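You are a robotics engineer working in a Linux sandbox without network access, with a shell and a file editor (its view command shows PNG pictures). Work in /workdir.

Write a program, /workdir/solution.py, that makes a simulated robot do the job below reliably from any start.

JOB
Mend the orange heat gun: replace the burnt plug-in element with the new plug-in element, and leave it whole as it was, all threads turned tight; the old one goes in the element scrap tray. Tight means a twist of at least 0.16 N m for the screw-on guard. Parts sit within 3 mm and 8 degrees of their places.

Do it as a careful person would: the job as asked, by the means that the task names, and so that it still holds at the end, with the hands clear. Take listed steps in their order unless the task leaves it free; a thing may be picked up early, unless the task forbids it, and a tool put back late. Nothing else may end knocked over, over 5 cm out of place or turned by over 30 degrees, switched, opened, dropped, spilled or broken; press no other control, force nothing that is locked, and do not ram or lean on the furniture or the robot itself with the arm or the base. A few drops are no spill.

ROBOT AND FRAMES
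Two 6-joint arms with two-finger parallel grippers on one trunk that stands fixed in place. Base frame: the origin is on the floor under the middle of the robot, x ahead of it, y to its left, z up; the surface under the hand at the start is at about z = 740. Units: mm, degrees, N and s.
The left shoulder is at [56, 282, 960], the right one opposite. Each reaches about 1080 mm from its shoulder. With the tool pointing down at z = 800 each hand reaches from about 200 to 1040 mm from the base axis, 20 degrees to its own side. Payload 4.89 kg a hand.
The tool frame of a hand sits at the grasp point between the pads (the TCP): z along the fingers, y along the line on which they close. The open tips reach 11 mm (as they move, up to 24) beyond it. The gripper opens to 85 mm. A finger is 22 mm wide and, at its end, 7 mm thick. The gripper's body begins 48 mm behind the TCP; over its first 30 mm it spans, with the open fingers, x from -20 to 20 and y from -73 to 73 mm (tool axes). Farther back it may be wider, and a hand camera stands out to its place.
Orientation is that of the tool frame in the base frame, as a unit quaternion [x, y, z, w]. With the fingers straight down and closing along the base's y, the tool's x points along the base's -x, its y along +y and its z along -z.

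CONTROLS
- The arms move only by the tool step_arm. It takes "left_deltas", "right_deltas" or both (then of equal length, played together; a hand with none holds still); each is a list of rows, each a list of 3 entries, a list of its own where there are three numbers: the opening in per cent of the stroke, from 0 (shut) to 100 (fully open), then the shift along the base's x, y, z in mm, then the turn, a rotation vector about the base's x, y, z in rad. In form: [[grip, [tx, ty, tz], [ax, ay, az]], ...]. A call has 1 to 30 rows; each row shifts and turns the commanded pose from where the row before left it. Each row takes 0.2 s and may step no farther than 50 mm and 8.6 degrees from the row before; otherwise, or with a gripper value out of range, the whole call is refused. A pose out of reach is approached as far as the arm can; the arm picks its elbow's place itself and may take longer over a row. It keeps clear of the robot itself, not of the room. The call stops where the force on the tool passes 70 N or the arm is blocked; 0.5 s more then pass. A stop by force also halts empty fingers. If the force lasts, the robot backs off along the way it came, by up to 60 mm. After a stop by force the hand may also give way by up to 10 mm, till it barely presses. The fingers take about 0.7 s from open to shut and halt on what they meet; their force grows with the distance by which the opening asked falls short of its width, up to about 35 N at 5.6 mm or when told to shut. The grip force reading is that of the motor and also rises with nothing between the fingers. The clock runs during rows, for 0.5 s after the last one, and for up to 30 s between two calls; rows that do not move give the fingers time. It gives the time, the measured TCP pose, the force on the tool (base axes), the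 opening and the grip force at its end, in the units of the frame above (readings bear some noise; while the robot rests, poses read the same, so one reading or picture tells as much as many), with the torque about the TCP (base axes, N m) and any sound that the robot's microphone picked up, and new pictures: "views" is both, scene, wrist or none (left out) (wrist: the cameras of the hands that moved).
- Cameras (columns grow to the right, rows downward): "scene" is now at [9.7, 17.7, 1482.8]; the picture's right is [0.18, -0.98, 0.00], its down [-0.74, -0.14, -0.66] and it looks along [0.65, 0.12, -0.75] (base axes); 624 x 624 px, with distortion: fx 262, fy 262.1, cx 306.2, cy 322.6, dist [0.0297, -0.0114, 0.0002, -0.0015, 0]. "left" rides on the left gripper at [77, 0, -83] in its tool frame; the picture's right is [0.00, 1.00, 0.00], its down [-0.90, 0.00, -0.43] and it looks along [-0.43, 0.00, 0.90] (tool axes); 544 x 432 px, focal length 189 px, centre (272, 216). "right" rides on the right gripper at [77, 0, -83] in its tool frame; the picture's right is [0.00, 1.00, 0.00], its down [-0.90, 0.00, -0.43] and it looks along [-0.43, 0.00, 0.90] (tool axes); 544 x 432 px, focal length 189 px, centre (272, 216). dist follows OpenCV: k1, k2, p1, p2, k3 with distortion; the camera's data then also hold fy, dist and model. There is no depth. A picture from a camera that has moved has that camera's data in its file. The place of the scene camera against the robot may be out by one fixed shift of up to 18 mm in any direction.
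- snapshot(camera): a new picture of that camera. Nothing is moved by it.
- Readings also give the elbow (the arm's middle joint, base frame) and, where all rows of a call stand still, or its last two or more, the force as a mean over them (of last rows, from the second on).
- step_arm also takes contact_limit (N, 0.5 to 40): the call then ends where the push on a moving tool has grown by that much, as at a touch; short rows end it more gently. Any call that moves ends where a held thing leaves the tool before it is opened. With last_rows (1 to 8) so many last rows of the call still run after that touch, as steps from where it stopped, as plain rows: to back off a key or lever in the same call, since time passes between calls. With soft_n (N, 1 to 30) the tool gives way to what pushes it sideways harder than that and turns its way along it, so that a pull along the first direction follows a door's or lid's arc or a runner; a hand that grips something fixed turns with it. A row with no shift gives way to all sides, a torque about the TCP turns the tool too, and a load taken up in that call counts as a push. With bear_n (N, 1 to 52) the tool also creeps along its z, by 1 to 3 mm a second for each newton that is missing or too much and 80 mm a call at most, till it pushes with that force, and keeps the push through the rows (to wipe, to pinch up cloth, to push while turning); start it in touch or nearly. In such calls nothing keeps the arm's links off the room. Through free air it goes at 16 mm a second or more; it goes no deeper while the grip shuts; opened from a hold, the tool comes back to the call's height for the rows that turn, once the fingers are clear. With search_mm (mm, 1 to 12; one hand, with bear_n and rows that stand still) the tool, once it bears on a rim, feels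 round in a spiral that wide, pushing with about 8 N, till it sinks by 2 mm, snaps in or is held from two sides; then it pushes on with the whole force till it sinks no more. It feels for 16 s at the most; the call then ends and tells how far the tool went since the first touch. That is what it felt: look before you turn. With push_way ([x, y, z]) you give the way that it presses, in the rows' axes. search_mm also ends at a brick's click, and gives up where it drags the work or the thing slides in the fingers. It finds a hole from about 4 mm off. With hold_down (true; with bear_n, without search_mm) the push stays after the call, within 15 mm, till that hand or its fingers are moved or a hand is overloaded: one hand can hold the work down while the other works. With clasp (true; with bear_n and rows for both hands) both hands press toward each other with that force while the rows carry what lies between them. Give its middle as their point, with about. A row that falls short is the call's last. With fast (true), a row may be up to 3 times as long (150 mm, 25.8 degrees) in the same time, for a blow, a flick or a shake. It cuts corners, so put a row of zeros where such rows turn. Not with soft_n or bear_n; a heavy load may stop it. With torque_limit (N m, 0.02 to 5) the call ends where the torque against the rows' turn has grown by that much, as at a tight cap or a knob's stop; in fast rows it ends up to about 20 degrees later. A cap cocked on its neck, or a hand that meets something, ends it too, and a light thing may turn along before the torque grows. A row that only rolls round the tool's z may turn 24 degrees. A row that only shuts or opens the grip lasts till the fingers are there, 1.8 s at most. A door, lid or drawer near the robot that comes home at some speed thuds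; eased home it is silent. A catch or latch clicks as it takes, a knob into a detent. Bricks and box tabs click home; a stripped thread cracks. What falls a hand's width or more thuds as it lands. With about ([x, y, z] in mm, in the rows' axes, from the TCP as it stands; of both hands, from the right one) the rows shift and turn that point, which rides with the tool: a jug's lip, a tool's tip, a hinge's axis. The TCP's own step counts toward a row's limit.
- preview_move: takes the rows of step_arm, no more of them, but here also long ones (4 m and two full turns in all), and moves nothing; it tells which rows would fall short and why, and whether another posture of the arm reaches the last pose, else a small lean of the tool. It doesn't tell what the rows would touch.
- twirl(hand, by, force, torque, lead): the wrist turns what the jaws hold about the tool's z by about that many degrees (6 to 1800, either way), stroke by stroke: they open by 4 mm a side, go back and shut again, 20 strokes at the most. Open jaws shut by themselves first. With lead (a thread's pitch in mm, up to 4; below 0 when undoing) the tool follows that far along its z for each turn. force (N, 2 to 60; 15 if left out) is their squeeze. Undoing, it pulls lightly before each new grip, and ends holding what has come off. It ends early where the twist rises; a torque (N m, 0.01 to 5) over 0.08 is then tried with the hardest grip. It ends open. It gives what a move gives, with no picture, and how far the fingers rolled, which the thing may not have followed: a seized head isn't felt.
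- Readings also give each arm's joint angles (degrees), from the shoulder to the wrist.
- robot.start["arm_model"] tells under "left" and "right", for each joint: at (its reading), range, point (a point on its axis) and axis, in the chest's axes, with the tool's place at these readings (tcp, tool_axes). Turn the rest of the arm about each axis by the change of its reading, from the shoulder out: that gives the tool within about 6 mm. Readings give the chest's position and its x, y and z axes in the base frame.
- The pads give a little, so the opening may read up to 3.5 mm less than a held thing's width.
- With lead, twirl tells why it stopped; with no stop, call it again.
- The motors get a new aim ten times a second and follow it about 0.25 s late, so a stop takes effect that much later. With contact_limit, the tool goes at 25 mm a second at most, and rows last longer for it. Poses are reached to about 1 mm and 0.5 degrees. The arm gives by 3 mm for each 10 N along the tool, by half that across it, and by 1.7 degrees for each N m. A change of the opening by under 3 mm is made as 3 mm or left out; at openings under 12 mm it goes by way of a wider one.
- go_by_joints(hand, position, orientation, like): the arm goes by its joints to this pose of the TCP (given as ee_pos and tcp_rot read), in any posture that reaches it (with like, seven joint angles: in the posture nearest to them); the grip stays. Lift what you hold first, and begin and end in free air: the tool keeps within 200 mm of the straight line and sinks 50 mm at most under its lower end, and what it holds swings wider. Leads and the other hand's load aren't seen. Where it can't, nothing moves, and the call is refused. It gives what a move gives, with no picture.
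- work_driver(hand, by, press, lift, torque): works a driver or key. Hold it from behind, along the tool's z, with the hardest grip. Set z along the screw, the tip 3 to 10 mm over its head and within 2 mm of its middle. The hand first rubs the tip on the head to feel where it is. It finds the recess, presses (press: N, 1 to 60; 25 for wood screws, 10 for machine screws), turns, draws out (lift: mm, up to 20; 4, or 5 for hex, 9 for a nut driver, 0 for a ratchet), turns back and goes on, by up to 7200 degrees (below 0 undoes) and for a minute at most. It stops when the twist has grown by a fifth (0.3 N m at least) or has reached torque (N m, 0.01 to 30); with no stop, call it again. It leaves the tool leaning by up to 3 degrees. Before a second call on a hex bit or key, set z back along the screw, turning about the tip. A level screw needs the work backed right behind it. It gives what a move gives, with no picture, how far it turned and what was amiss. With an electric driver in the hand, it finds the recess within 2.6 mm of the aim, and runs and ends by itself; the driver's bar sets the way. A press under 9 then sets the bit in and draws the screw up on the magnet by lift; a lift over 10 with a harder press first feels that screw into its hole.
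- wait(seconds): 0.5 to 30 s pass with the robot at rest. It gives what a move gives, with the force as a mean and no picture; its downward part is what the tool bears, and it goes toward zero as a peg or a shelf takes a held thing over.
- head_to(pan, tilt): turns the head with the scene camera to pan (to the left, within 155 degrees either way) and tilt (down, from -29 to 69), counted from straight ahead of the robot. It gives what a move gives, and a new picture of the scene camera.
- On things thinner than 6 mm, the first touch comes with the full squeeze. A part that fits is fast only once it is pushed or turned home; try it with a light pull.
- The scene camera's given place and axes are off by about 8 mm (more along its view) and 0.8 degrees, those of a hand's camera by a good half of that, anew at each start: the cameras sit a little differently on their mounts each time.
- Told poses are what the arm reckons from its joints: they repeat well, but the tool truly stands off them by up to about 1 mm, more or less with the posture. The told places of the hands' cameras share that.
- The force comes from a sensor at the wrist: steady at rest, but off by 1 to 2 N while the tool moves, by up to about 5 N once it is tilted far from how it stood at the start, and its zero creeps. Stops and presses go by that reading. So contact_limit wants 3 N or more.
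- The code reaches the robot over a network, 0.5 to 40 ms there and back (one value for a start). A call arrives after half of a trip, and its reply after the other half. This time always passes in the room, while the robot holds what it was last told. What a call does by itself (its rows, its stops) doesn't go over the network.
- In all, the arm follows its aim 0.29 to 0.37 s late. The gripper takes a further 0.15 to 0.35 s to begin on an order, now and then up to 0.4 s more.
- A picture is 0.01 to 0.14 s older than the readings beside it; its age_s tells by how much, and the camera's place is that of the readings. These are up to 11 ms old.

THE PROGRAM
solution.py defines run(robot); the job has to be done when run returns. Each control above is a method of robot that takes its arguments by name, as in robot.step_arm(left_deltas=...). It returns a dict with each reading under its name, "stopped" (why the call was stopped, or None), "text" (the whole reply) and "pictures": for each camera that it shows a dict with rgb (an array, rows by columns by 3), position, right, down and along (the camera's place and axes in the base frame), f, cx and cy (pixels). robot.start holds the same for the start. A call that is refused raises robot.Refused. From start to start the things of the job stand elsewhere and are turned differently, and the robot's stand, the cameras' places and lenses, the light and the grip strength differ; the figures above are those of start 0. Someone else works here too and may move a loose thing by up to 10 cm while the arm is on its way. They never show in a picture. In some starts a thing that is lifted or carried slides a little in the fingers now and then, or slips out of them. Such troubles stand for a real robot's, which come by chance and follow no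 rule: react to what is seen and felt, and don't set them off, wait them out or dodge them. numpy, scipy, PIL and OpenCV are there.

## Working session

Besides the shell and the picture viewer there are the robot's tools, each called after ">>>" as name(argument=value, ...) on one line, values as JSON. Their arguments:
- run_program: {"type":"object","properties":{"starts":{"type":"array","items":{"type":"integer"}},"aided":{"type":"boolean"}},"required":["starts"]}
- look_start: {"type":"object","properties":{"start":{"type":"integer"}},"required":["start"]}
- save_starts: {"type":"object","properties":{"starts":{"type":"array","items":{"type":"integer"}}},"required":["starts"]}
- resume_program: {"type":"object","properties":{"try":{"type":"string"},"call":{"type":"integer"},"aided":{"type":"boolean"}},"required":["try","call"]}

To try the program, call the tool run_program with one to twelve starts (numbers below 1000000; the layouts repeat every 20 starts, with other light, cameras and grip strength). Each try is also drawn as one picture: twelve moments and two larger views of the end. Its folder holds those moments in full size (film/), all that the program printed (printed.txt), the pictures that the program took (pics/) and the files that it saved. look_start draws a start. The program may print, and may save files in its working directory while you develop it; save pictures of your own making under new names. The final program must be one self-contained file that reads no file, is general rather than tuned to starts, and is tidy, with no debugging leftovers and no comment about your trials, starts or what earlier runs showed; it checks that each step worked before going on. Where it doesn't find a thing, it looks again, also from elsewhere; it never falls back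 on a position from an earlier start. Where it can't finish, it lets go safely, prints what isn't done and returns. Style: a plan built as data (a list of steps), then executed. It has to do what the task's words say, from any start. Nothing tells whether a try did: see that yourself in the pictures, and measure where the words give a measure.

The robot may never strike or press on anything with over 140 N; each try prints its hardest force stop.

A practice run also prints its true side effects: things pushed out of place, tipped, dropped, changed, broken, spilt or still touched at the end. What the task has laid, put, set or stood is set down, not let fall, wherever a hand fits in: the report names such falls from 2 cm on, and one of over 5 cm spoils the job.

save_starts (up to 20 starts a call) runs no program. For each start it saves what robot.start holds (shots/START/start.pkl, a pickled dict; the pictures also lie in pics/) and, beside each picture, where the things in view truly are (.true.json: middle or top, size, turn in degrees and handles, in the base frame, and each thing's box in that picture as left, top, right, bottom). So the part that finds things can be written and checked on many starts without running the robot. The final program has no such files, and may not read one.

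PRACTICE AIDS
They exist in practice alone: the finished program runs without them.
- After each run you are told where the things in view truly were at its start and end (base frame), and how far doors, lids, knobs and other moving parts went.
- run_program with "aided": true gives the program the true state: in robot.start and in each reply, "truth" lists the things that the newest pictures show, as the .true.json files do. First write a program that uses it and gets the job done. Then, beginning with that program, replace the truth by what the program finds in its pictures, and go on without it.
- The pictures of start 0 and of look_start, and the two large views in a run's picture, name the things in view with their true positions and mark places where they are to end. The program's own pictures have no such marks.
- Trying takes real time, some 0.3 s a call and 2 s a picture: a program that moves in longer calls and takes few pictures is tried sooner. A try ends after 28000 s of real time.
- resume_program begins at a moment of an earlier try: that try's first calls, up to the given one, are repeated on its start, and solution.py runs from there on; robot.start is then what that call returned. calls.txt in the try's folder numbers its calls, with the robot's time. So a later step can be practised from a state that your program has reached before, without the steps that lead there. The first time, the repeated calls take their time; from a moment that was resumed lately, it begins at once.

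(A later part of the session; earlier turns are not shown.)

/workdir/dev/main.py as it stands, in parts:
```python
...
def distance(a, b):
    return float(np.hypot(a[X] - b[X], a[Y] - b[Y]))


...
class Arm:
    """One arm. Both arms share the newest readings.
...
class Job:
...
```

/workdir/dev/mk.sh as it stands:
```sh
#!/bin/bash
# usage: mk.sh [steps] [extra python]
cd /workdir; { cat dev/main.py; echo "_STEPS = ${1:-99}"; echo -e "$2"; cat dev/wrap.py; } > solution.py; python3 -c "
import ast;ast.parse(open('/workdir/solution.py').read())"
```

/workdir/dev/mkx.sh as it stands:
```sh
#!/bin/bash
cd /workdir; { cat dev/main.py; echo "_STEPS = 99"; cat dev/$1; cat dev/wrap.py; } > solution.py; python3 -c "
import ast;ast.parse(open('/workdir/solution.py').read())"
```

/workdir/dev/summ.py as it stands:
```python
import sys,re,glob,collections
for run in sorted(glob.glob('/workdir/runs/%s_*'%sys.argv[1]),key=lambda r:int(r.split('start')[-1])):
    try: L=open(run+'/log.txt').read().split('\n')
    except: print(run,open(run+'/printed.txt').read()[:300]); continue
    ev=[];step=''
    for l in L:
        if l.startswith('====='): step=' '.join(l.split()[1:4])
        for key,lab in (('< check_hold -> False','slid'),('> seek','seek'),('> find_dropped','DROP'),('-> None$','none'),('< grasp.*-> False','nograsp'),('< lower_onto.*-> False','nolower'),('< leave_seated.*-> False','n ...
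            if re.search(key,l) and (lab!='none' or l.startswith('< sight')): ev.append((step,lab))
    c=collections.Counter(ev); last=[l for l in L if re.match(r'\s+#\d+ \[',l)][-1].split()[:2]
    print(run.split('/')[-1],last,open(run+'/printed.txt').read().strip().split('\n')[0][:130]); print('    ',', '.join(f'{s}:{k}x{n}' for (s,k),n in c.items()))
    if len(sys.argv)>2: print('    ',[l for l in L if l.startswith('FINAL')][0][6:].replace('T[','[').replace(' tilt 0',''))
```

```bash
cd /workdir; python3 dev/summ.py 041 1; for s in 2 16; do echo; grep -n "^[<>=]" runs/041_start$s/log.txt | sed -n '/unscrew the guard/,/lift the tube/p' | grep -v "< sight.*None" | cut -c1-170; done
```

```text
041_start2 ['#688', '[971]'] The heat gun is mended.
     unscrew the guard:DROPx1, unscrew the guard:seekx3, unscrew the guard:nonex10, pull the burnt:nonex1, put the tube:slidx1, push the nozzle:slidx1
     [nozzle [600, 120, 991] top 1020 yaw -91] [guard [601, 120, 900] top 927 yaw -99] [tube [600, 120, 931] top 980 yaw -93] [sleeve [601, 121, 903] top 920 yaw -93] [new p [601, 120, 917] top 962 yaw -91] [burnt [514, -210, 789] top 834 yaw -93] [body [601, 185, 815] top 882 yaw -90] lean 0 jaw [-0.73 -1.32 -1.32 -1.23 -0.98 -1.05 -1.02 -0.85 -1.09 -0.6 ]
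041_start16 ['#700', '[958]'] The heat gun is mended.
     unscrew the guard:nonex16, unscrew the guard:seekx6
     [nozzle [700, 170, 991] top 1020 yaw -89] [guard [699, 170, 900] top 927 yaw 140] [tube [700, 170, 931] top 980 yaw -89] [sleeve [699, 170, 903] top 920 yaw -90] [new p [699, 170, 917] top 962 yaw -90] [burnt [614, -12, 789] top 834 yaw -90] [body [700, 235, 815] top 882 yaw -90] lean 12 jaw [ 0.09  0.15  0.07  0.33  0.16  0.28 -0.08]

97:===== unscrew the guard
102:< sight rim -> [602.86 120.64 980.93 -82.53 0. ] support 1.00
105:< sight rim -> [602.86 119.98 980.93 -82.53 0. ] support 1.00
107:< measure_on_gun rim -> [602.87 120.3 981.41 -82.53 0. ] T[tube [602, 119, 931] top 980 yaw -90 tilt 0]
122:< free_spot guard -> [441.18 105.44 795.93 -82.53 0. ] T[guard [602, 120, 1015] top 1043 yaw -91 tilt 0]
123:> set_down [441.18 105.44 795.93 -82.53 0. ]
131:< sight bore -> [441.95 105.85 795.93 -82.53 0. ] support 1.00
132:< set_down [441.18 105.44 795.93 -82.53 0. ] -> True
133:< free_spot guard -> [ 376.18 -139.56 795.93 -82.53 0. ] T[guard [441, 105, 767] top 795 yaw -91 tilt 0]
134:> take_fallen guard [441.95 105.85 795.93 -82.53 0. ] 45 (-90)
140:< take_fallen guard -> -90 T[guard [440, 104, 872] top 900 yaw -91 tilt 1]
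151:> find_lying guard [ 376.18 -139.56 795.93 -82.53 0. ]
158:< search_colours side_gua -> (1.00 [ 380.09 -157.58 740. 272. 0. ])
159:< look_down_on guard -> [ 380.09 -157.58 740. 272. 0. ] T[guard [378, -145, 769] top 805 yaw -62 tilt 98]
160:< find_lying guard -> [ 380.09 -157.58 740. 272. 0. ] T[guard [378, -145, 769] top 805 yaw -62 tilt 98]
161:> take_fallen guard [ 380.09 -157.58 740. 272. 0. ] 28 [272. 452.]
168:< take_fallen guard -> 272.00 T[guard [379, -145, 891] top 928 yaw -54 tilt 98]
182:< search_colours side_gua -> (1.00 [ 372.79 -140.17 740. 88. 0. ])
183:< look_down_on guard -> [ 372.79 -140.17 740. 88. 0. ] T[guard [370, -153, 769] top 810 yaw 153 tilt 98]
184:> take_fallen guard [ 372.79 -140.17 740. 88. 0. ] 28 (268.00) 38
191:> find_dropped guard
193:> retrieve guard [ 372.1 -140.2 891.4]
194:> seek bore [ 372.1 -140.2 795.93 -82.53 0. ] 150 ([681.32 -49.7 833.93] [681.32 -49.7 808.93] [681.32 -49.7 783.93] [421.59 -28.88 798.93] [421.59 -28.88 773.93] [42
220:< seek bore -> None
221:> seek gfoot [ 372.1 -140.2 795.93 -82.53 0. ] 150 ([681.32 -49.7 833.93] [681.32 -49.7 808.93] [681.32 -49.7 783.93] [421.59 -28.88 798.93] [421.59 -28.88 773.93] [4
247:< seek gfoot -> None
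248:> find_lying guard [ 372.1 -140.2 891.4]
254:< search_colours side_gua -> (1.00 [ 375.09 -140.11 740. 88. 0. ])
255:< look_down_on guard -> [ 375.09 -140.11 740. 88. 0. ] T[guard [372, -153, 768] top 808 yaw 146 tilt 97]
256:< find_lying guard -> [ 375.09 -140.11 740. 88. 0. ] T[guard [372, -153, 768] top 808 yaw 146 tilt 97]
257:> stand_up guard [ 375.09 -140.11 740. 88. 0. ]
258:< free_spot guard -> [ 376.18 -139.56 795.93 -82.53 0. ] T[guard [372, -153, 768] top 808 yaw 146 tilt 97]
259:> take_fallen guard [ 375.09 -140.11 740. 88. 0. ] 28 [ 88. 268.]
266:< take_fallen guard -> 268.00 T[guard [373, -153, 891] top 930 yaw 145 tilt 97]
280:< search_colours side_gua -> (1.00 [ 378. -140.43 740. 272. 0. ])
281:< look_down_on guard -> [ 378. -140.43 740. 272. 0. ] T[guard [375, -128, 769] top 809 yaw -34 tilt 98]
282:> take_fallen guard [ 378. -140.43 740. 272. 0. ] 28 (272.00) 38
289:< take_fallen guard -> 272.00 T[guard [376, -128, 890] top 930 yaw -31 tilt 98]
297:< stand_up guard -> None T[guard [377, -137, 767] top 795 yaw -101 tilt 0]
298:> seek bore [ 376.3 -138.9 795.93 -82.53 0. ] 150 ([681.32 -49.7 833.93] [681.32 -49.7 808.93] [681.32 -49.7 783.93] [421.59 -28.88 798.93] [421.59 -28.88 773.93] [42
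304:< sight bore -> [ 378.24 -135.86 795.93 -82.53 0. ] support 0.98
305:< seek bore -> [ 378.24 -135.86 795.93 -82.53 0. ]
306:< retrieve guard -> [ 378.24 -135.86 795.93 -82.53 0. ] T[guard [377, -137, 767] top 795 yaw -101 tilt 0]
307:< find_dropped guard -> None T[guard [377, -137, 767] top 795 yaw -101 tilt 0]
308:> pick_up guard
309:< grip_heading guard -> -82.53 T[guard [377, -137, 767] top 795 yaw -101 tilt 0]
312:< sight bore -> [ 378.02 -135.73 795.93 -82.53 0. ] support 1.00
313:< locate guard -> [ 378.02 -135.73 795.93 -82.53 0. ] T[guard [377, -137, 767] top 795 yaw -101 tilt 0]
314:< grip_heading guard -> -82.53 T[guard [377, -137, 767] top 795 yaw -101 tilt 0]
315:> grasp guard [ 378.02 -135.73 795.93 -82.53 0. ] -82.53
318:< sight bore -> [ 377.88 -135.54 795.93 -82.53 0. ] support 1.00
323:< fit_in_hand view -> [ 378.58 -135.71 796.62 -82.46 0.26] T[guard [377, -136, 768] top 795 yaw -101 tilt 0] expected [ 377.99 -135.73 795.93 -82.46 -0.08] bias 0.00 
324:< grasp guard -> True T[guard [377, -136, 768] top 795 yaw -101 tilt 0]
326:< pick_up guard -> None T[guard [377, -136, 807] top 835 yaw -101 tilt 0]
327:< free_spot guard -> [441.18 105.44 795.93 -82.53 0. ] T[guard [377, -136, 807] top 835 yaw -101 tilt 0]
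328:> set_down [441.18 105.44 795.93 -82.53 0. ]
336:< sight bore -> [441.09 105.3 795.93 -82.53 0. ] support 1.00
337:< set_down [441.18 105.44 795.93 -82.53 0. ] -> True
338:===== lift the tube and its sleeve off

101:===== unscrew the guard
106:< sight rim -> [699.35 168.16 981.65 -82.5 0. ] support 1.00
109:< sight rim -> [699.23 167.18 981.65 -82.5 0. ] support 1.00
111:< measure_on_gun rim -> [699.33 167.52 982.27 -82.5 0. ] T[tube [699, 169, 931] top 980 yaw -90 tilt 0]
127:< free_spot guard -> [465.39 -27.06 796.65 -82.5 0. ] T[guard [699, 169, 1013] top 1041 yaw -91 tilt 0]
128:> set_down [465.39 -27.06 796.65 -82.5 0. ]
136:< sight bore -> [465.16 -27.08 796.65 -82.5 0. ] support 1.00
137:< set_down [465.39 -27.06 796.65 -82.5 0. ] -> True
138:< free_spot guard -> [465.39 -27.06 796.65 -82.5 0. ] T[guard [465, -26, 767] top 795 yaw -91 tilt 0]
139:> take_fallen guard [465.16 -27.08 796.65 -82.5 0. ] 45 (-90)
145:< take_fallen guard -> -90 T[guard [465, -26, 872] top 900 yaw -91 tilt 0]
156:> find_lying guard [465.39 -27.06 796.65 -82.5 0. ]
163:< search_colours side_gua -> (1.00 [468.96 -44.72 740. 264. 0. ])
164:< look_down_on guard -> [468.96 -44.72 740. 264. 0. ] T[guard [469, -32, 769] top 808 yaw -40 tilt 98]
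165:< find_lying guard -> [468.96 -44.72 740. 264. 0. ] T[guard [469, -32, 769] top 808 yaw -40 tilt 98]
166:> take_fallen guard [468.96 -44.72 740. 264. 0. ] 28 [264. 444.]
173:< take_fallen guard -> 264.00 T[guard [470, -32, 890] top 930 yaw -39 tilt 97]
187:< search_colours side_gua -> (1.00 [467.93 -24.94 740. 80. 0. ])
188:< look_down_on guard -> [467.93 -24.94 740. 80. 0. ] T[guard [465, -39, 769] top 809 yaw 146 tilt 98]
189:> take_fallen guard [467.93 -24.94 740. 80. 0. ] 28 (260.00) 38
196:< take_fallen guard -> 260.00 T[guard [465, -39, 889] top 928 yaw 140 tilt 97]
204:< grip_heading guard -> -82.50 T[guard [466, -22, 775] top 804 yaw -79 tilt 178]
211:> retrieve guard [465.39 -27.06 796.65 -82.5 0. ]
212:> seek bore [465.39 -27.06 796.65 -82.5 0. ] 150 ([780.3 -1.97 834.65] [780.3 -1.97 809.65] [780.3 -1.97 784.65] [470.36 113.61 799.65] [470.36 113.61 774.65] [470.36
221:< sight bore -> [462.91 -34.15 796.65 -82.5 0. ] support 0.53
237:< seek bore -> None
238:> seek gfoot [465.39 -27.06 796.65 -82.5 0. ] 150 ([780.3 -1.97 834.65] [780.3 -1.97 809.65] [780.3 -1.97 784.65] [470.36 113.61 799.65] [470.36 113.61 774.65] [470.3
243:< sight gfoot -> [466.27 -25.88 796.65 -82.5 0. ] support 0.92
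244:< seek gfoot -> [466.27 -25.88 796.65 -82.5 0. ]
245:> lay_down guard [466.27 -25.88 796.65 -82.5 0. ]
246:< free_spot guard -> [465.39 -27.06 796.65 -82.5 0. ] T[guard [466, -22, 775] top 804 yaw -79 tilt 178]
247:> take_fallen guard [466.27 -25.88 796.65 -82.5 0. ] 45 range(120, 300, 30)
254:< take_fallen guard -> 210 T[guard [467, -25, 872] top 900 yaw -77 tilt 180]
265:< lay_down guard -> None T[guard [438, -21, 769] top 816 yaw 178 tilt 98]
266:> seek bore [466. -27.1 796.65 -82.5 0. ] 150 ([780.3 -1.97 834.65] [780.3 -1.97 809.65] [780.3 -1.97 784.65] [470.36 113.61 799.65] [470.36 113.61 774.65] [470.36 11
293:< seek bore -> None
294:> seek gfoot [466. -27.1 796.65 -82.5 0. ] 150 ([780.3 -1.97 834.65] [780.3 -1.97 809.65] [780.3 -1.97 784.65] [470.36 113.61 799.65] [470.36 113.61 774.65] [470.36 1
320:< seek gfoot -> None
321:> find_lying guard [466. -27.1 895.4]
328:< search_colours side_gua -> (1.00 [440.93 -9.9 740. 80. 0. ])
329:< look_down_on guard -> [440.93 -9.9 740. 80. 0. ] T[guard [438, -21, 769] top 816 yaw 178 tilt 98]
330:< find_lying guard -> [440.93 -9.9 740. 80. 0. ] T[guard [438, -21, 769] top 816 yaw 178 tilt 98]
331:> stand_up guard [440.93 -9.9 740. 80. 0. ]
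332:< free_spot guard -> [465.39 -27.06 796.65 -82.5 0. ] T[guard [438, -21, 769] top 816 yaw 178 tilt 98]
333:> take_fallen guard [440.93 -9.9 740. 80. 0. ] 28 [ 80. 260.]
340:< take_fallen guard -> 260.00 T[guard [439, -22, 891] top 937 yaw 176 tilt 97]
354:< search_colours side_gua -> (1.00 [470.3 -27.6 740. 272. 0. ])
355:< look_down_on guard -> [470.3 -27.6 740. 272. 0. ] T[guard [468, -15, 769] top 816 yaw 6 tilt 98]
356:> take_fallen guard [470.3 -27.6 740. 272. 0. ] 28 (272.00) 38
363:< take_fallen guard -> 272.00 T[guard [470, -14, 891] top 938 yaw 8 tilt 98]
371:< stand_up guard -> None T[guard [466, -24, 767] top 795 yaw 139 tilt 0]
372:> seek bore [465.7 -26.9 796.65 -82.5 0. ] 150 ([780.3 -1.97 834.65] [780.3 -1.97 809.65] [780.3 -1.97 784.65] [470.36 113.61 799.65] [470.36 113.61 774.65] [470.36 1
378:< sight bore -> [465.82 -25.87 796.65 -82.5 0. ] support 1.00
379:< seek bore -> [465.82 -25.87 796.65 -82.5 0. ]
380:< retrieve guard -> [465.82 -25.87 796.65 -82.5 0. ] T[guard [466, -24, 767] top 795 yaw 139 tilt 0]
381:< grip_heading guard -> -82.50 T[guard [466, -24, 767] top 795 yaw 139 tilt 0]
385:> retrieve guard [465.82 -25.87 796.65 -82.5 0. ]
386:> seek bore [465.82 -25.87 796.65 -82.5 0. ] 150 ([780.3 -1.97 834.65] [780.3 -1.97 809.65] [780.3 -1.97 784.65] [470.36 113.61 799.65] [470.36 113.61 774.65] [470.36
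390:< sight bore -> [396.88 -31.52 796.65 -82.5 0. ] support 1.00
391:< seek bore -> [396.88 -31.52 796.65 -82.5 0. ]
392:< retrieve guard -> [396.88 -31.52 796.65 -82.5 0. ] T[guard [397, -30, 767] top 795 yaw 139 tilt 0]
393:< grip_heading guard -> -82.50 T[guard [397, -30, 767] top 795 yaw 139 tilt 0]
398:< sight bore -> [397.06 -31.23 796.65 -82.5 0. ] support 1.00
399:< locate guard -> [397.06 -31.23 796.65 -82.5 0. ] T[guard [397, -30, 767] top 795 yaw 139 tilt 0]
400:===== lift the tube and its sleeve off
```

```bash
cd /workdir; cat > dev/x_lean.py <<'E'

# throwaway: force a larger lean
_reaches = Arm.reaches; _measure = Job.measure_gun
def _m(job):
    Arm.reaches = lambda s, p, R: _reaches(s, p, R) and (distance(p, job.axis) > 1 or R[2, 2] > -0.96)
    try: _measure(job)
    finally: Arm.reaches = _reaches
PLAN = [tuple(_m if x is _measure else x for x in s) for s in PLAN]
E
dev/mkx.sh x_lean.py
```

```text
(no output)
```

>>> run_program(starts=[16,56], aided=true)

```text
start 16: the program ran to its end; ended at 641 s after 378 calls; force stops 0; side effects: none; picture: runs/042_start16/film.png
truly, at the start (base frame, mm): flanged outlet tube middle [700.0, 170.0, 931.0], turned -90.0 degrees; new plug-in element middle [780.0, 0.0, 788.0], turned -90.0 degrees; screw-on guard middle [700.0, 170.0, 899.0], turned -90.0 degrees; wide nozzle middle [700.0, 170.0, 991.0], turned -90.0 degrees; element scrap tray top [614.0, -12.0, 744.0], turned 90.0 degrees
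truly, at the end (base frame, mm): flanged outlet tube middle [699.0, 170.0, 931.0], turned -91.0 degrees; new plug-in element middle [699.0, 170.0, 917.0], turned -90.0 degrees; screw-on guard middle [699.0, 170.0, 900.0], turned -93.0 degrees; wide nozzle middle [699.0, 170.0, 991.0], turned -91.0 degrees; burnt plug-in element middle [613.0, -10.0, 789.0], turned -91.0 degrees; element scrap tray top [614.0, -12.0, 744.0], turned 90.0 degrees; stripped gun body middle [699.0, 235.0, 815.0], turned -90.0 degrees; hot end leaflet middle [939.0, 375.0, 873.0], turned -95.0 degrees; element scrap tray middle [614.0, -12.0, 757.0], turned 90.0 degrees; guide pillar middle [705.0, 695.0, 777.0], turned -90.0 degrees
The heat gun is mended.

start 56: the program ran to its end; ended at 792 s after 515 calls; force stops 0; side effects: none; picture: runs/042_start56/film.png
truly, at the start (base frame, mm): flanged outlet tube middle [700.0, 170.0, 931.0], turned -90.0 degrees; new plug-in element middle [780.0, 0.0, 788.0], turned -90.0 degrees; screw-on guard middle [700.0, 170.0, 899.0], turned -90.0 degrees; wide nozzle middle [700.0, 170.0, 991.0], turned -90.0 degrees; element scrap tray top [614.0, -12.0, 744.0], turned 90.0 degrees
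truly, at the end (base frame, mm): flanged outlet tube middle [700.0, 170.0, 931.0], turned -90.0 degrees; new plug-in element middle [700.0, 170.0, 917.0], turned -93.0 degrees; screw-on guard middle [700.0, 170.0, 899.0], turned -95.0 degrees; wide nozzle middle [700.0, 170.0, 991.0], turned -90.0 degrees; burnt plug-in element middle [615.0, -9.0, 789.0], turned -92.0 degrees; element scrap tray top [614.0, -12.0, 744.0], turned 90.0 degrees; stripped gun body middle [700.0, 235.0, 815.0], turned -90.0 degrees; hot end leaflet middle [939.0, 375.0, 873.0], turned -95.0 degrees; element scrap tray middle [614.0, -12.0, 757.0], turned 90.0 degrees; guide pillar middle [705.0, 695.0, 777.0], turned -90.0 degrees
The heat gun is mended.
```

```bash
cd /workdir; python3 dev/summ.py 042 1
```

```text
042_start16 ['#378', '[641]'] The heat gun is mended.
     screw the guard:nonex1, screw the guard:seekx1
     [nozzle [699, 170, 991] top 1020 yaw -91] [guard [699, 170, 900] top 927 yaw -93] [tube [699, 170, 931] top 980 yaw -91] [sleeve [699, 170, 903] top 920 yaw -91] [new p [699, 170, 917] top 962 yaw -90] [burnt [613, -10, 789] top 834 yaw -91] [body [699, 235, 815] top 882 yaw -90] lean 18 jaw [ 0.25  0.02  0.53  0.39 -0.12]
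042_start56 ['#515', '[792]'] The heat gun is mended.
     plug the new:slidx2, put the tube:slidx1, push the nozzle:slidx1
     [nozzle [700, 170, 991] top 1020 yaw -90] [guard [700, 170, 899] top 927 yaw -95] [tube [700, 170, 931] top 980 yaw -90] [sleeve [700, 171, 903] top 920 yaw -89] [new p [700, 170, 917] top 962 yaw -93] [burnt [615, -9, 789] top 834 yaw -92] [body [700, 235, 815] top 882 yaw -90] lean 18 jaw [-1.85 -2.18 -1.97 -1.   -1.51 -1.37 -1.16 -1.58]
```

```bash
cd /workdir; dev/mk.sh; cp dev/main.py dev/main_v9.py
```

```text
(no output)
```

>>> run_program(starts=[58,59,60,61,62,63,64,65,66,67,68,69])

```text
start 58: the program ran to its end; ended at 666 s after 402 calls; force stops 0; side effects: none; picture: runs/043_start58/film.png
truly, at the start (base frame, mm): flanged outlet tube middle [650.0, 120.0, 931.0], turned -90.0 degrees; new plug-in element middle [730.0, -50.0, 788.0], turned -90.0 degrees; screw-on guard middle [650.0, 120.0, 899.0], turned -90.0 degrees; wide nozzle middle [650.0, 120.0, 991.0], turned -90.0 degrees; element scrap tray top [573.0, -171.0, 744.0], turned -77.0 degrees
truly, at the end (base frame, mm): flanged outlet tube middle [651.0, 120.0, 931.0], turned -94.0 degrees; new plug-in element middle [651.0, 120.0, 917.0], turned -90.0 degrees; screw-on guard middle [651.0, 120.0, 900.0], turned -90.0 degrees; wide nozzle middle [651.0, 120.0, 991.0], turned -91.0 degrees; burnt plug-in element middle [573.0, -170.0, 789.0], turned -90.0 degrees; element scrap tray top [573.0, -171.0, 744.0], turned -77.0 degrees; stripped gun body middle [651.0, 185.0, 815.0], turned -90.0 degrees; hot end leaflet middle [888.0, 315.0, 873.0], turned -85.0 degrees; element scrap tray middle [573.0, -171.0, 757.0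], turned -77.0 degrees; guide pillar middle [655.0, 645.0, 777.0], turned -90.0 degrees
The heat gun is mended.

start 59: the program ran to its end; ended at 688 s after 422 calls; force stops 0; side effects: none; picture: runs/043_start59/film.png
truly, at the start (base frame, mm): flanged outlet tube middle [600.0, 120.0, 931.0], turned -90.0 degrees; new plug-in element middle [680.0, -50.0, 788.0], turned -90.0 degrees; screw-on guard middle [600.0, 120.0, 899.0], turned -90.0 degrees; wide nozzle middle [600.0, 120.0, 991.0], turned -90.0 degrees; element scrap tray top [600.0, -210.0, 744.0], turned -95.0 degrees; stripped gun body middle [600.0, 185.0, 815.0], turned -90.0 degrees
truly, at the end (base frame, mm): flanged outlet tube middle [600.0, 120.0, 931.0], turned -92.0 degrees; new plug-in element middle [600.0, 120.0, 917.0], turned -92.0 degrees; screw-on guard middle [600.0, 120.0, 899.0], turned -91.0 degrees; wide nozzle middle [600.0, 120.0, 991.0], turned -91.0 degrees; burnt plug-in element middle [600.0, -211.0, 789.0], turned -90.0 degrees; element scrap tray top [600.0, -210.0, 744.0], turned -95.0 degrees; stripped gun body middle [600.0, 185.0, 815.0], turned -90.0 degrees; hot end leaflet middle [796.0, 280.0, 873.0], turned -91.0 degrees; guide pillar middle [605.0, 645.0, 777.0], turned -90.0 degrees; element scrap tray middle [600.0, -210.0, 757.0], turned -95.0 degrees
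The heat gun is mended.

start 60: the program ran to its end; ended at 631 s after 368 calls; force stops 0; side effects: none; picture: runs/043_start60/film.png
truly, at the start (base frame, mm): flanged outlet tube middle [600.0, 120.0, 931.0], turned -90.0 degrees; new plug-in element middle [680.0, -50.0, 788.0], turned -90.0 degrees; screw-on guard middle [600.0, 120.0, 899.0], turned -90.0 degrees; wide nozzle middle [600.0, 120.0, 991.0], turned -90.0 degrees; element scrap tray top [518.0, -162.0, 744.0], turned -95.0 degrees; stripped gun body middle [600.0, 185.0, 815.0], turned -90.0 degrees; element scrap tray middle [518.0, -162.0, 757.0], turned -95.0 degrees
truly, at the end (base frame, mm): flanged outlet tube middle [599.0, 120.0, 931.0], turned -91.0 degrees; new plug-in element middle [599.0, 121.0, 917.0], turned -91.0 degrees; screw-on guard middle [599.0, 121.0, 900.0], turned -90.0 degrees; wide nozzle middle [599.0, 120.0, 991.0], turned -91.0 degrees; burnt plug-in element middle [516.0, -162.0, 789.0], turned -89.0 degrees; element scrap tray top [518.0, -162.0, 744.0], turned -95.0 degrees; stripped gun body middle [599.0, 186.0, 815.0], turned -90.0 degrees; hot end leaflet middle [788.0, 509.0, 873.0], turned -83.0 degrees; element scrap tray middle [518.0, -162.0, 757.0], turned -95.0 degrees; guide pillar middle [605.0, 645.0, 777.0], turned -90.0 degrees
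The heat gun is mended.

start 61: the program ran to its end; ended at 636 s after 382 calls; force stops 0; side effects: none; picture: runs/043_start61/film.png
truly, at the start (base frame, mm): flanged outlet tube middle [600.0, 120.0, 931.0], turned -90.0 degrees; new plug-in element middle [680.0, -50.0, 788.0], turned -90.0 degrees; screw-on guard middle [600.0, 120.0, 899.0], turned -90.0 degrees; wide nozzle middle [600.0, 120.0, 991.0], turned -90.0 degrees; element scrap tray top [462.0, 47.0, 744.0], turned 106.0 degrees
truly, at the end (base frame, mm): flanged outlet tube middle [599.0, 120.0, 931.0], turned -90.0 degrees; new plug-in element middle [599.0, 120.0, 917.0], turned -90.0 degrees; screw-on guard middle [599.0, 120.0, 899.0], turned -92.0 degrees; wide nozzle middle [599.0, 120.0, 991.0], turned -91.0 degrees; burnt plug-in element middle [461.0, 47.0, 789.0], turned -90.0 degrees; element scrap tray top [462.0, 47.0, 744.0], turned 106.0 degrees; stripped gun body middle [599.0, 185.0, 815.0], turned -90.0 degrees; hot end leaflet middle [807.0, 401.0, 873.0], turned -96.0 degrees; element scrap tray middle [462.0, 47.0, 757.0], turned 106.0 degrees; guide pillar middle [605.0, 645.0, 777.0], turned -90.0 degrees
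The heat gun is mended.

start 62: the program ran to its end; ended at 751 s after 465 calls; force stops 0; side effects: none; picture: runs/043_start62/film.png
truly, at the start (base frame, mm): flanged outlet tube middle [600.0, 120.0, 931.0], turned -90.0 degrees; new plug-in element middle [680.0, -50.0, 788.0], turned -90.0 degrees; screw-on guard middle [600.0, 120.0, 899.0], turned -90.0 degrees; wide nozzle middle [600.0, 120.0, 991.0], turned -90.0 degrees; element scrap tray top [515.0, -209.0, 744.0], turned -98.0 degrees; stripped gun body middle [600.0, 185.0, 815.0], turned -90.0 degrees; hot end leaflet middle [791.0, 304.0, 873.0], turned -85.0 degrees
truly, at the end (base frame, mm): flanged outlet tube middle [598.0, 121.0, 931.0], turned -96.0 degrees; new plug-in element middle [599.0, 121.0, 917.0], turned -92.0 degrees; screw-on guard middle [599.0, 121.0, 899.0], turned -94.0 degrees; wide nozzle middle [598.0, 121.0, 991.0], turned -91.0 degrees; burnt plug-in element middle [513.0, -208.0, 789.0], turned -90.0 degrees; element scrap tray top [515.0, -209.0, 744.0], turned -98.0 degrees; stripped gun body middle [599.0, 186.0, 815.0], turned -90.0 degrees; hot end leaflet middle [791.0, 304.0, 873.0], turned -85.0 degrees; element scrap tray middle [515.0, -209.0, 757.0], turned -98.0 degrees; guide pillar middle [605.0, 645.0, 777.0], turned -90.0 degrees
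The heat gun is mended.

start 63: the program ran to its end; ended at 631 s after 363 calls; force stops 0; side effects: none; picture: runs/043_start63/film.png
truly, at the start (base frame, mm): flanged outlet tube middle [600.0, 170.0, 931.0], turned -90.0 degrees; new plug-in element middle [680.0, 0.0, 788.0], turned -90.0 degrees; screw-on guard middle [600.0, 170.0, 899.0], turned -90.0 degrees; wide nozzle middle [600.0, 170.0, 991.0], turned -90.0 degrees; element scrap tray top [514.0, -15.0, 744.0], turned -77.0 degrees; stripped gun body middle [600.0, 235.0, 815.0], turned -90.0 degrees
truly, at the end (base frame, mm): flanged outlet tube middle [600.0, 171.0, 931.0], turned -91.0 degrees; new plug-in element middle [600.0, 170.0, 917.0], turned -91.0 degrees; screw-on guard middle [600.0, 170.0, 899.0], turned -95.0 degrees; wide nozzle middle [600.0, 171.0, 991.0], turned -91.0 degrees; burnt plug-in element middle [514.0, -16.0, 789.0], turned -90.0 degrees; element scrap tray top [514.0, -15.0, 744.0], turned -77.0 degrees; stripped gun body middle [600.0, 235.0, 815.0], turned -90.0 degrees; hot end leaflet middle [808.0, 394.0, 873.0], turned -87.0 degrees; element scrap tray middle [514.0, -15.0, 757.0], turned -77.0 degrees; guide pillar middle [605.0, 695.0, 777.0], turned -90.0 degrees
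The heat gun is mended.

start 64: the program ran to its end; ended at 629 s after 364 calls; force stops 0; side effects: none; picture: runs/043_start64/film.png
truly, at the start (base frame, mm): flanged outlet tube middle [600.0, 70.0, 931.0], turned -90.0 degrees; new plug-in element middle [680.0, -100.0, 788.0], turned -90.0 degrees; screw-on guard middle [600.0, 70.0, 899.0], turned -90.0 degrees; wide nozzle middle [600.0, 70.0, 991.0], turned -90.0 degrees; element scrap tray top [566.0, -277.0, 744.0], turned -120.0 degrees; element scrap tray middle [566.0, -277.0, 757.0], turned -120.0 degrees
truly, at the end (base frame, mm): flanged outlet tube middle [599.0, 70.0, 931.0], turned -90.0 degrees; new plug-in element middle [600.0, 70.0, 917.0], turned -90.0 degrees; screw-on guard middle [600.0, 70.0, 900.0], turned -91.0 degrees; wide nozzle middle [599.0, 70.0, 991.0], turned -92.0 degrees; burnt plug-in element middle [565.0, -277.0, 789.0], turned -90.0 degrees; element scrap tray top [566.0, -277.0, 744.0], turned -120.0 degrees; stripped gun body middle [600.0, 135.0, 815.0], turned -90.0 degrees; hot end leaflet middle [808.0, 470.0, 873.0], turned -108.0 degrees; guide pillar middle [605.0, 595.0, 777.0], turned -90.0 degrees; element scrap tray middle [566.0, -277.0, 757.0], turned -120.0 degrees
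The heat gun is mended.

start 65: the program ran to its end; ended at 690 s after 422 calls; force stops 0; side effects: none; picture: runs/043_start65/film.png
truly, at the start (base frame, mm): flanged outlet tube middle [600.0, 220.0, 931.0], turned -90.0 degrees; new plug-in element middle [680.0, 50.0, 788.0], turned -90.0 degrees; screw-on guard middle [600.0, 220.0, 899.0], turned -90.0 degrees; wide nozzle middle [600.0, 220.0, 991.0], turned -90.0 degrees; element scrap tray top [504.0, 18.0, 744.0], turned -84.0 degrees; stripped gun body middle [600.0, 285.0, 815.0], turned -90.0 degrees
truly, at the end (base frame, mm): flanged outlet tube middle [599.0, 219.0, 931.0], turned -93.0 degrees; new plug-in element middle [599.0, 220.0, 917.0], turned -91.0 degrees; screw-on guard middle [599.0, 220.0, 899.0], turned -94.0 degrees; wide nozzle middle [599.0, 219.0, 991.0], turned -91.0 degrees; burnt plug-in element middle [504.0, 17.0, 789.0], turned -90.0 degrees; element scrap tray top [504.0, 18.0, 744.0], turned -84.0 degrees; stripped gun body middle [599.0, 285.0, 815.0], turned -90.0 degrees; hot end leaflet middle [792.0, 549.0, 873.0], turned -93.0 degrees; element scrap tray middle [504.0, 18.0, 757.0], turned -84.0 degrees; guide pillar middle [605.0, 745.0, 777.0], turned -90.0 degrees
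The heat gun is mended.

start 66: the program ran to its end; ended at 658 s after 401 calls; force stops 0; side effects: none; picture: runs/043_start66/film.png
truly, at the start (base frame, mm): flanged outlet tube middle [650.0, 170.0, 931.0], turned -90.0 degrees; new plug-in element middle [730.0, 0.0, 788.0], turned -90.0 degrees; screw-on guard middle [650.0, 170.0, 899.0], turned -90.0 degrees; wide nozzle middle [650.0, 170.0, 991.0], turned -90.0 degrees; element scrap tray top [553.0, -8.0, 744.0], turned -55.0 degrees; element scrap tray middle [553.0, -8.0, 757.0], turned -55.0 degrees
truly, at the end (base frame, mm): flanged outlet tube middle [649.0, 170.0, 931.0], turned -91.0 degrees; new plug-in element middle [649.0, 170.0, 917.0], turned -90.0 degrees; screw-on guard middle [649.0, 170.0, 900.0], turned -90.0 degrees; wide nozzle middle [649.0, 170.0, 991.0], turned -92.0 degrees; burnt plug-in element middle [552.0, -8.0, 789.0], turned -90.0 degrees; element scrap tray top [553.0, -8.0, 744.0], turned -55.0 degrees; stripped gun body middle [649.0, 235.0, 815.0], turned -90.0 degrees; hot end leaflet middle [897.0, 420.0, 873.0], turned -90.0 degrees; element scrap tray middle [553.0, -8.0, 757.0], turned -55.0 degrees; guide pillar middle [655.0, 695.0, 777.0], turned -90.0 degrees
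The heat gun is mended.

start 67: the program ran to its end; ended at 783 s after 700 calls; force stops 0; side effects: none; picture: runs/043_start67/film.png
truly, at the start (base frame, mm): flanged outlet tube middle [600.0, 70.0, 931.0], turned -90.0 degrees; new plug-in element middle [680.0, -100.0, 788.0], turned -90.0 degrees; screw-on guard middle [600.0, 70.0, 899.0], turned -90.0 degrees; wide nozzle middle [600.0, 70.0, 991.0], turned -90.0 degrees; element scrap tray top [563.0, -222.0, 744.0], turned -67.0 degrees; stripped gun body middle [600.0, 135.0, 815.0], turned -90.0 degrees
truly, at the end (base frame, mm): flanged outlet tube middle [469.0, -208.0, 783.0], turned -84.0 degrees; mica sleeve middle [444.0, -211.0, 770.0], turned -84.0 degrees; new plug-in element middle [601.0, 70.0, 917.0], turned -94.0 degrees; screw-on guard middle [365.0, 50.0, 767.0], turned -90.0 degrees; wide nozzle middle [420.0, -81.0, 769.0], turned -94.0 degrees; burnt plug-in element middle [565.0, -221.0, 789.0], turned -90.0 degrees; element scrap tray top [564.0, -222.0, 744.0], turned -67.0 degrees; stripped gun body middle [601.0, 135.0, 815.0], turned -90.0 degrees; hot end leaflet middle [881.0, 285.0, 873.0], turned -91.0 degrees; element scrap tray middle [564.0, -222.0, 757.0], turned -67.0 degrees; guide pillar middle [605.0, 595.0, 777.0], turned -90.0 degrees
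Could not put the tube and its sleeve back: the outlet tube cannot be stood up.
Not done: put the tube and its sleeve back; screw the guard on tight; push the nozzle on; let go of the gun; check the gun; take the hands away.

start 68: the program ran to its end; ended at 634 s after 372 calls; force stops 0; side effects: none; picture: runs/043_start68/film.png
truly, at the start (base frame, mm): flanged outlet tube middle [650.0, 170.0, 931.0], turned -90.0 degrees; new plug-in element middle [730.0, 0.0, 788.0], turned -90.0 degrees; screw-on guard middle [650.0, 170.0, 899.0], turned -90.0 degrees; wide nozzle middle [650.0, 170.0, 991.0], turned -90.0 degrees; element scrap tray top [573.0, -167.0, 744.0], turned -83.0 degrees; stripped gun body middle [650.0, 235.0, 815.0], turned -90.0 degrees
truly, at the end (base frame, mm): flanged outlet tube middle [650.0, 170.0, 931.0], turned -90.0 degrees; new plug-in element middle [650.0, 170.0, 917.0], turned -91.0 degrees; screw-on guard middle [650.0, 170.0, 900.0], turned -92.0 degrees; wide nozzle middle [650.0, 170.0, 991.0], turned -92.0 degrees; burnt plug-in element middle [573.0, -167.0, 789.0], turned -90.0 degrees; element scrap tray top [573.0, -167.0, 744.0], turned -83.0 degrees; stripped gun body middle [650.0, 235.0, 815.0], turned -90.0 degrees; hot end leaflet middle [864.0, 316.0, 873.0], turned -70.0 degrees; element scrap tray middle [573.0, -167.0, 757.0], turned -83.0 degrees; guide pillar middle [655.0, 695.0, 777.0], turned -90.0 degrees
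The heat gun is mended.

start 69: the program ran to its end; ended at 627 s after 364 calls; force stops 0; side effects: none; picture: runs/043_start69/film.png
truly, at the start (base frame, mm): flanged outlet tube middle [650.0, 120.0, 931.0], turned -90.0 degrees; new plug-in element middle [730.0, -50.0, 788.0], turned -90.0 degrees; screw-on guard middle [650.0, 120.0, 899.0], turned -90.0 degrees; wide nozzle middle [650.0, 120.0, 991.0], turned -90.0 degrees; element scrap tray top [558.0, -157.0, 744.0], turned -61.0 degrees; stripped gun body middle [650.0, 185.0, 815.0], turned -90.0 degrees
truly, at the end (base frame, mm): flanged outlet tube middle [650.0, 120.0, 931.0], turned -88.0 degrees; new plug-in element middle [650.0, 120.0, 917.0], turned -90.0 degrees; screw-on guard middle [650.0, 120.0, 899.0], turned -92.0 degrees; wide nozzle middle [650.0, 120.0, 991.0], turned -89.0 degrees; burnt plug-in element middle [558.0, -157.0, 789.0], turned -90.0 degrees; element scrap tray top [558.0, -157.0, 744.0], turned -61.0 degrees; stripped gun body middle [650.0, 185.0, 815.0], turned -90.0 degrees; hot end leaflet middle [883.0, 319.0, 873.0], turned -80.0 degrees; element scrap tray middle [558.0, -157.0, 757.0], turned -61.0 degrees; guide pillar middle [655.0, 645.0, 777.0], turned -90.0 degrees
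The heat gun is mended.
```

```bash
cd /workdir; python3 dev/summ.py 043
```

```text
043_start58 ['#402', '[666]'] The heat gun is mended.
     put the tube:slidx2
043_start59 ['#422', '[688]'] The heat gun is mended.
     lift the tube:slidx1, plug the new:nolowerx1
043_start60 ['#368', '[631]'] The heat gun is mended.
     
043_start61 ['#382', '[636]'] The heat gun is mended.
     pull the burnt:nonex1, screw the guard:nonex1, screw the guard:seekx1
043_start62 ['#465', '[751]'] The heat gun is mended.
     put the tube:slidx3, push the nozzle:slidx1
043_start63 ['#363', '[631]'] The heat gun is mended.
     
043_start64 ['#364', '[629]'] The heat gun is mended.
     
043_start65 ['#422', '[690]'] The heat gun is mended.
     screw the guard:nolowerx1
043_start66 ['#401', '[658]'] The heat gun is mended.
     screw the guard:slidx1
043_start67 ['#700', '[783]'] Could not put the tube and its sleeve back: the outlet tube cannot be stood up.
     plug the new:slidx1, put the tube:slidx1, put the tube:thudx1, put the tube:DROPx1, put the tube:seekx6, put the tube:nonex24
043_start68 ['#372', '[634]'] The heat gun is mended.
     pull the burnt:nonex1
043_start69 ['#364', '[627]'] The heat gun is mended.
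     
```

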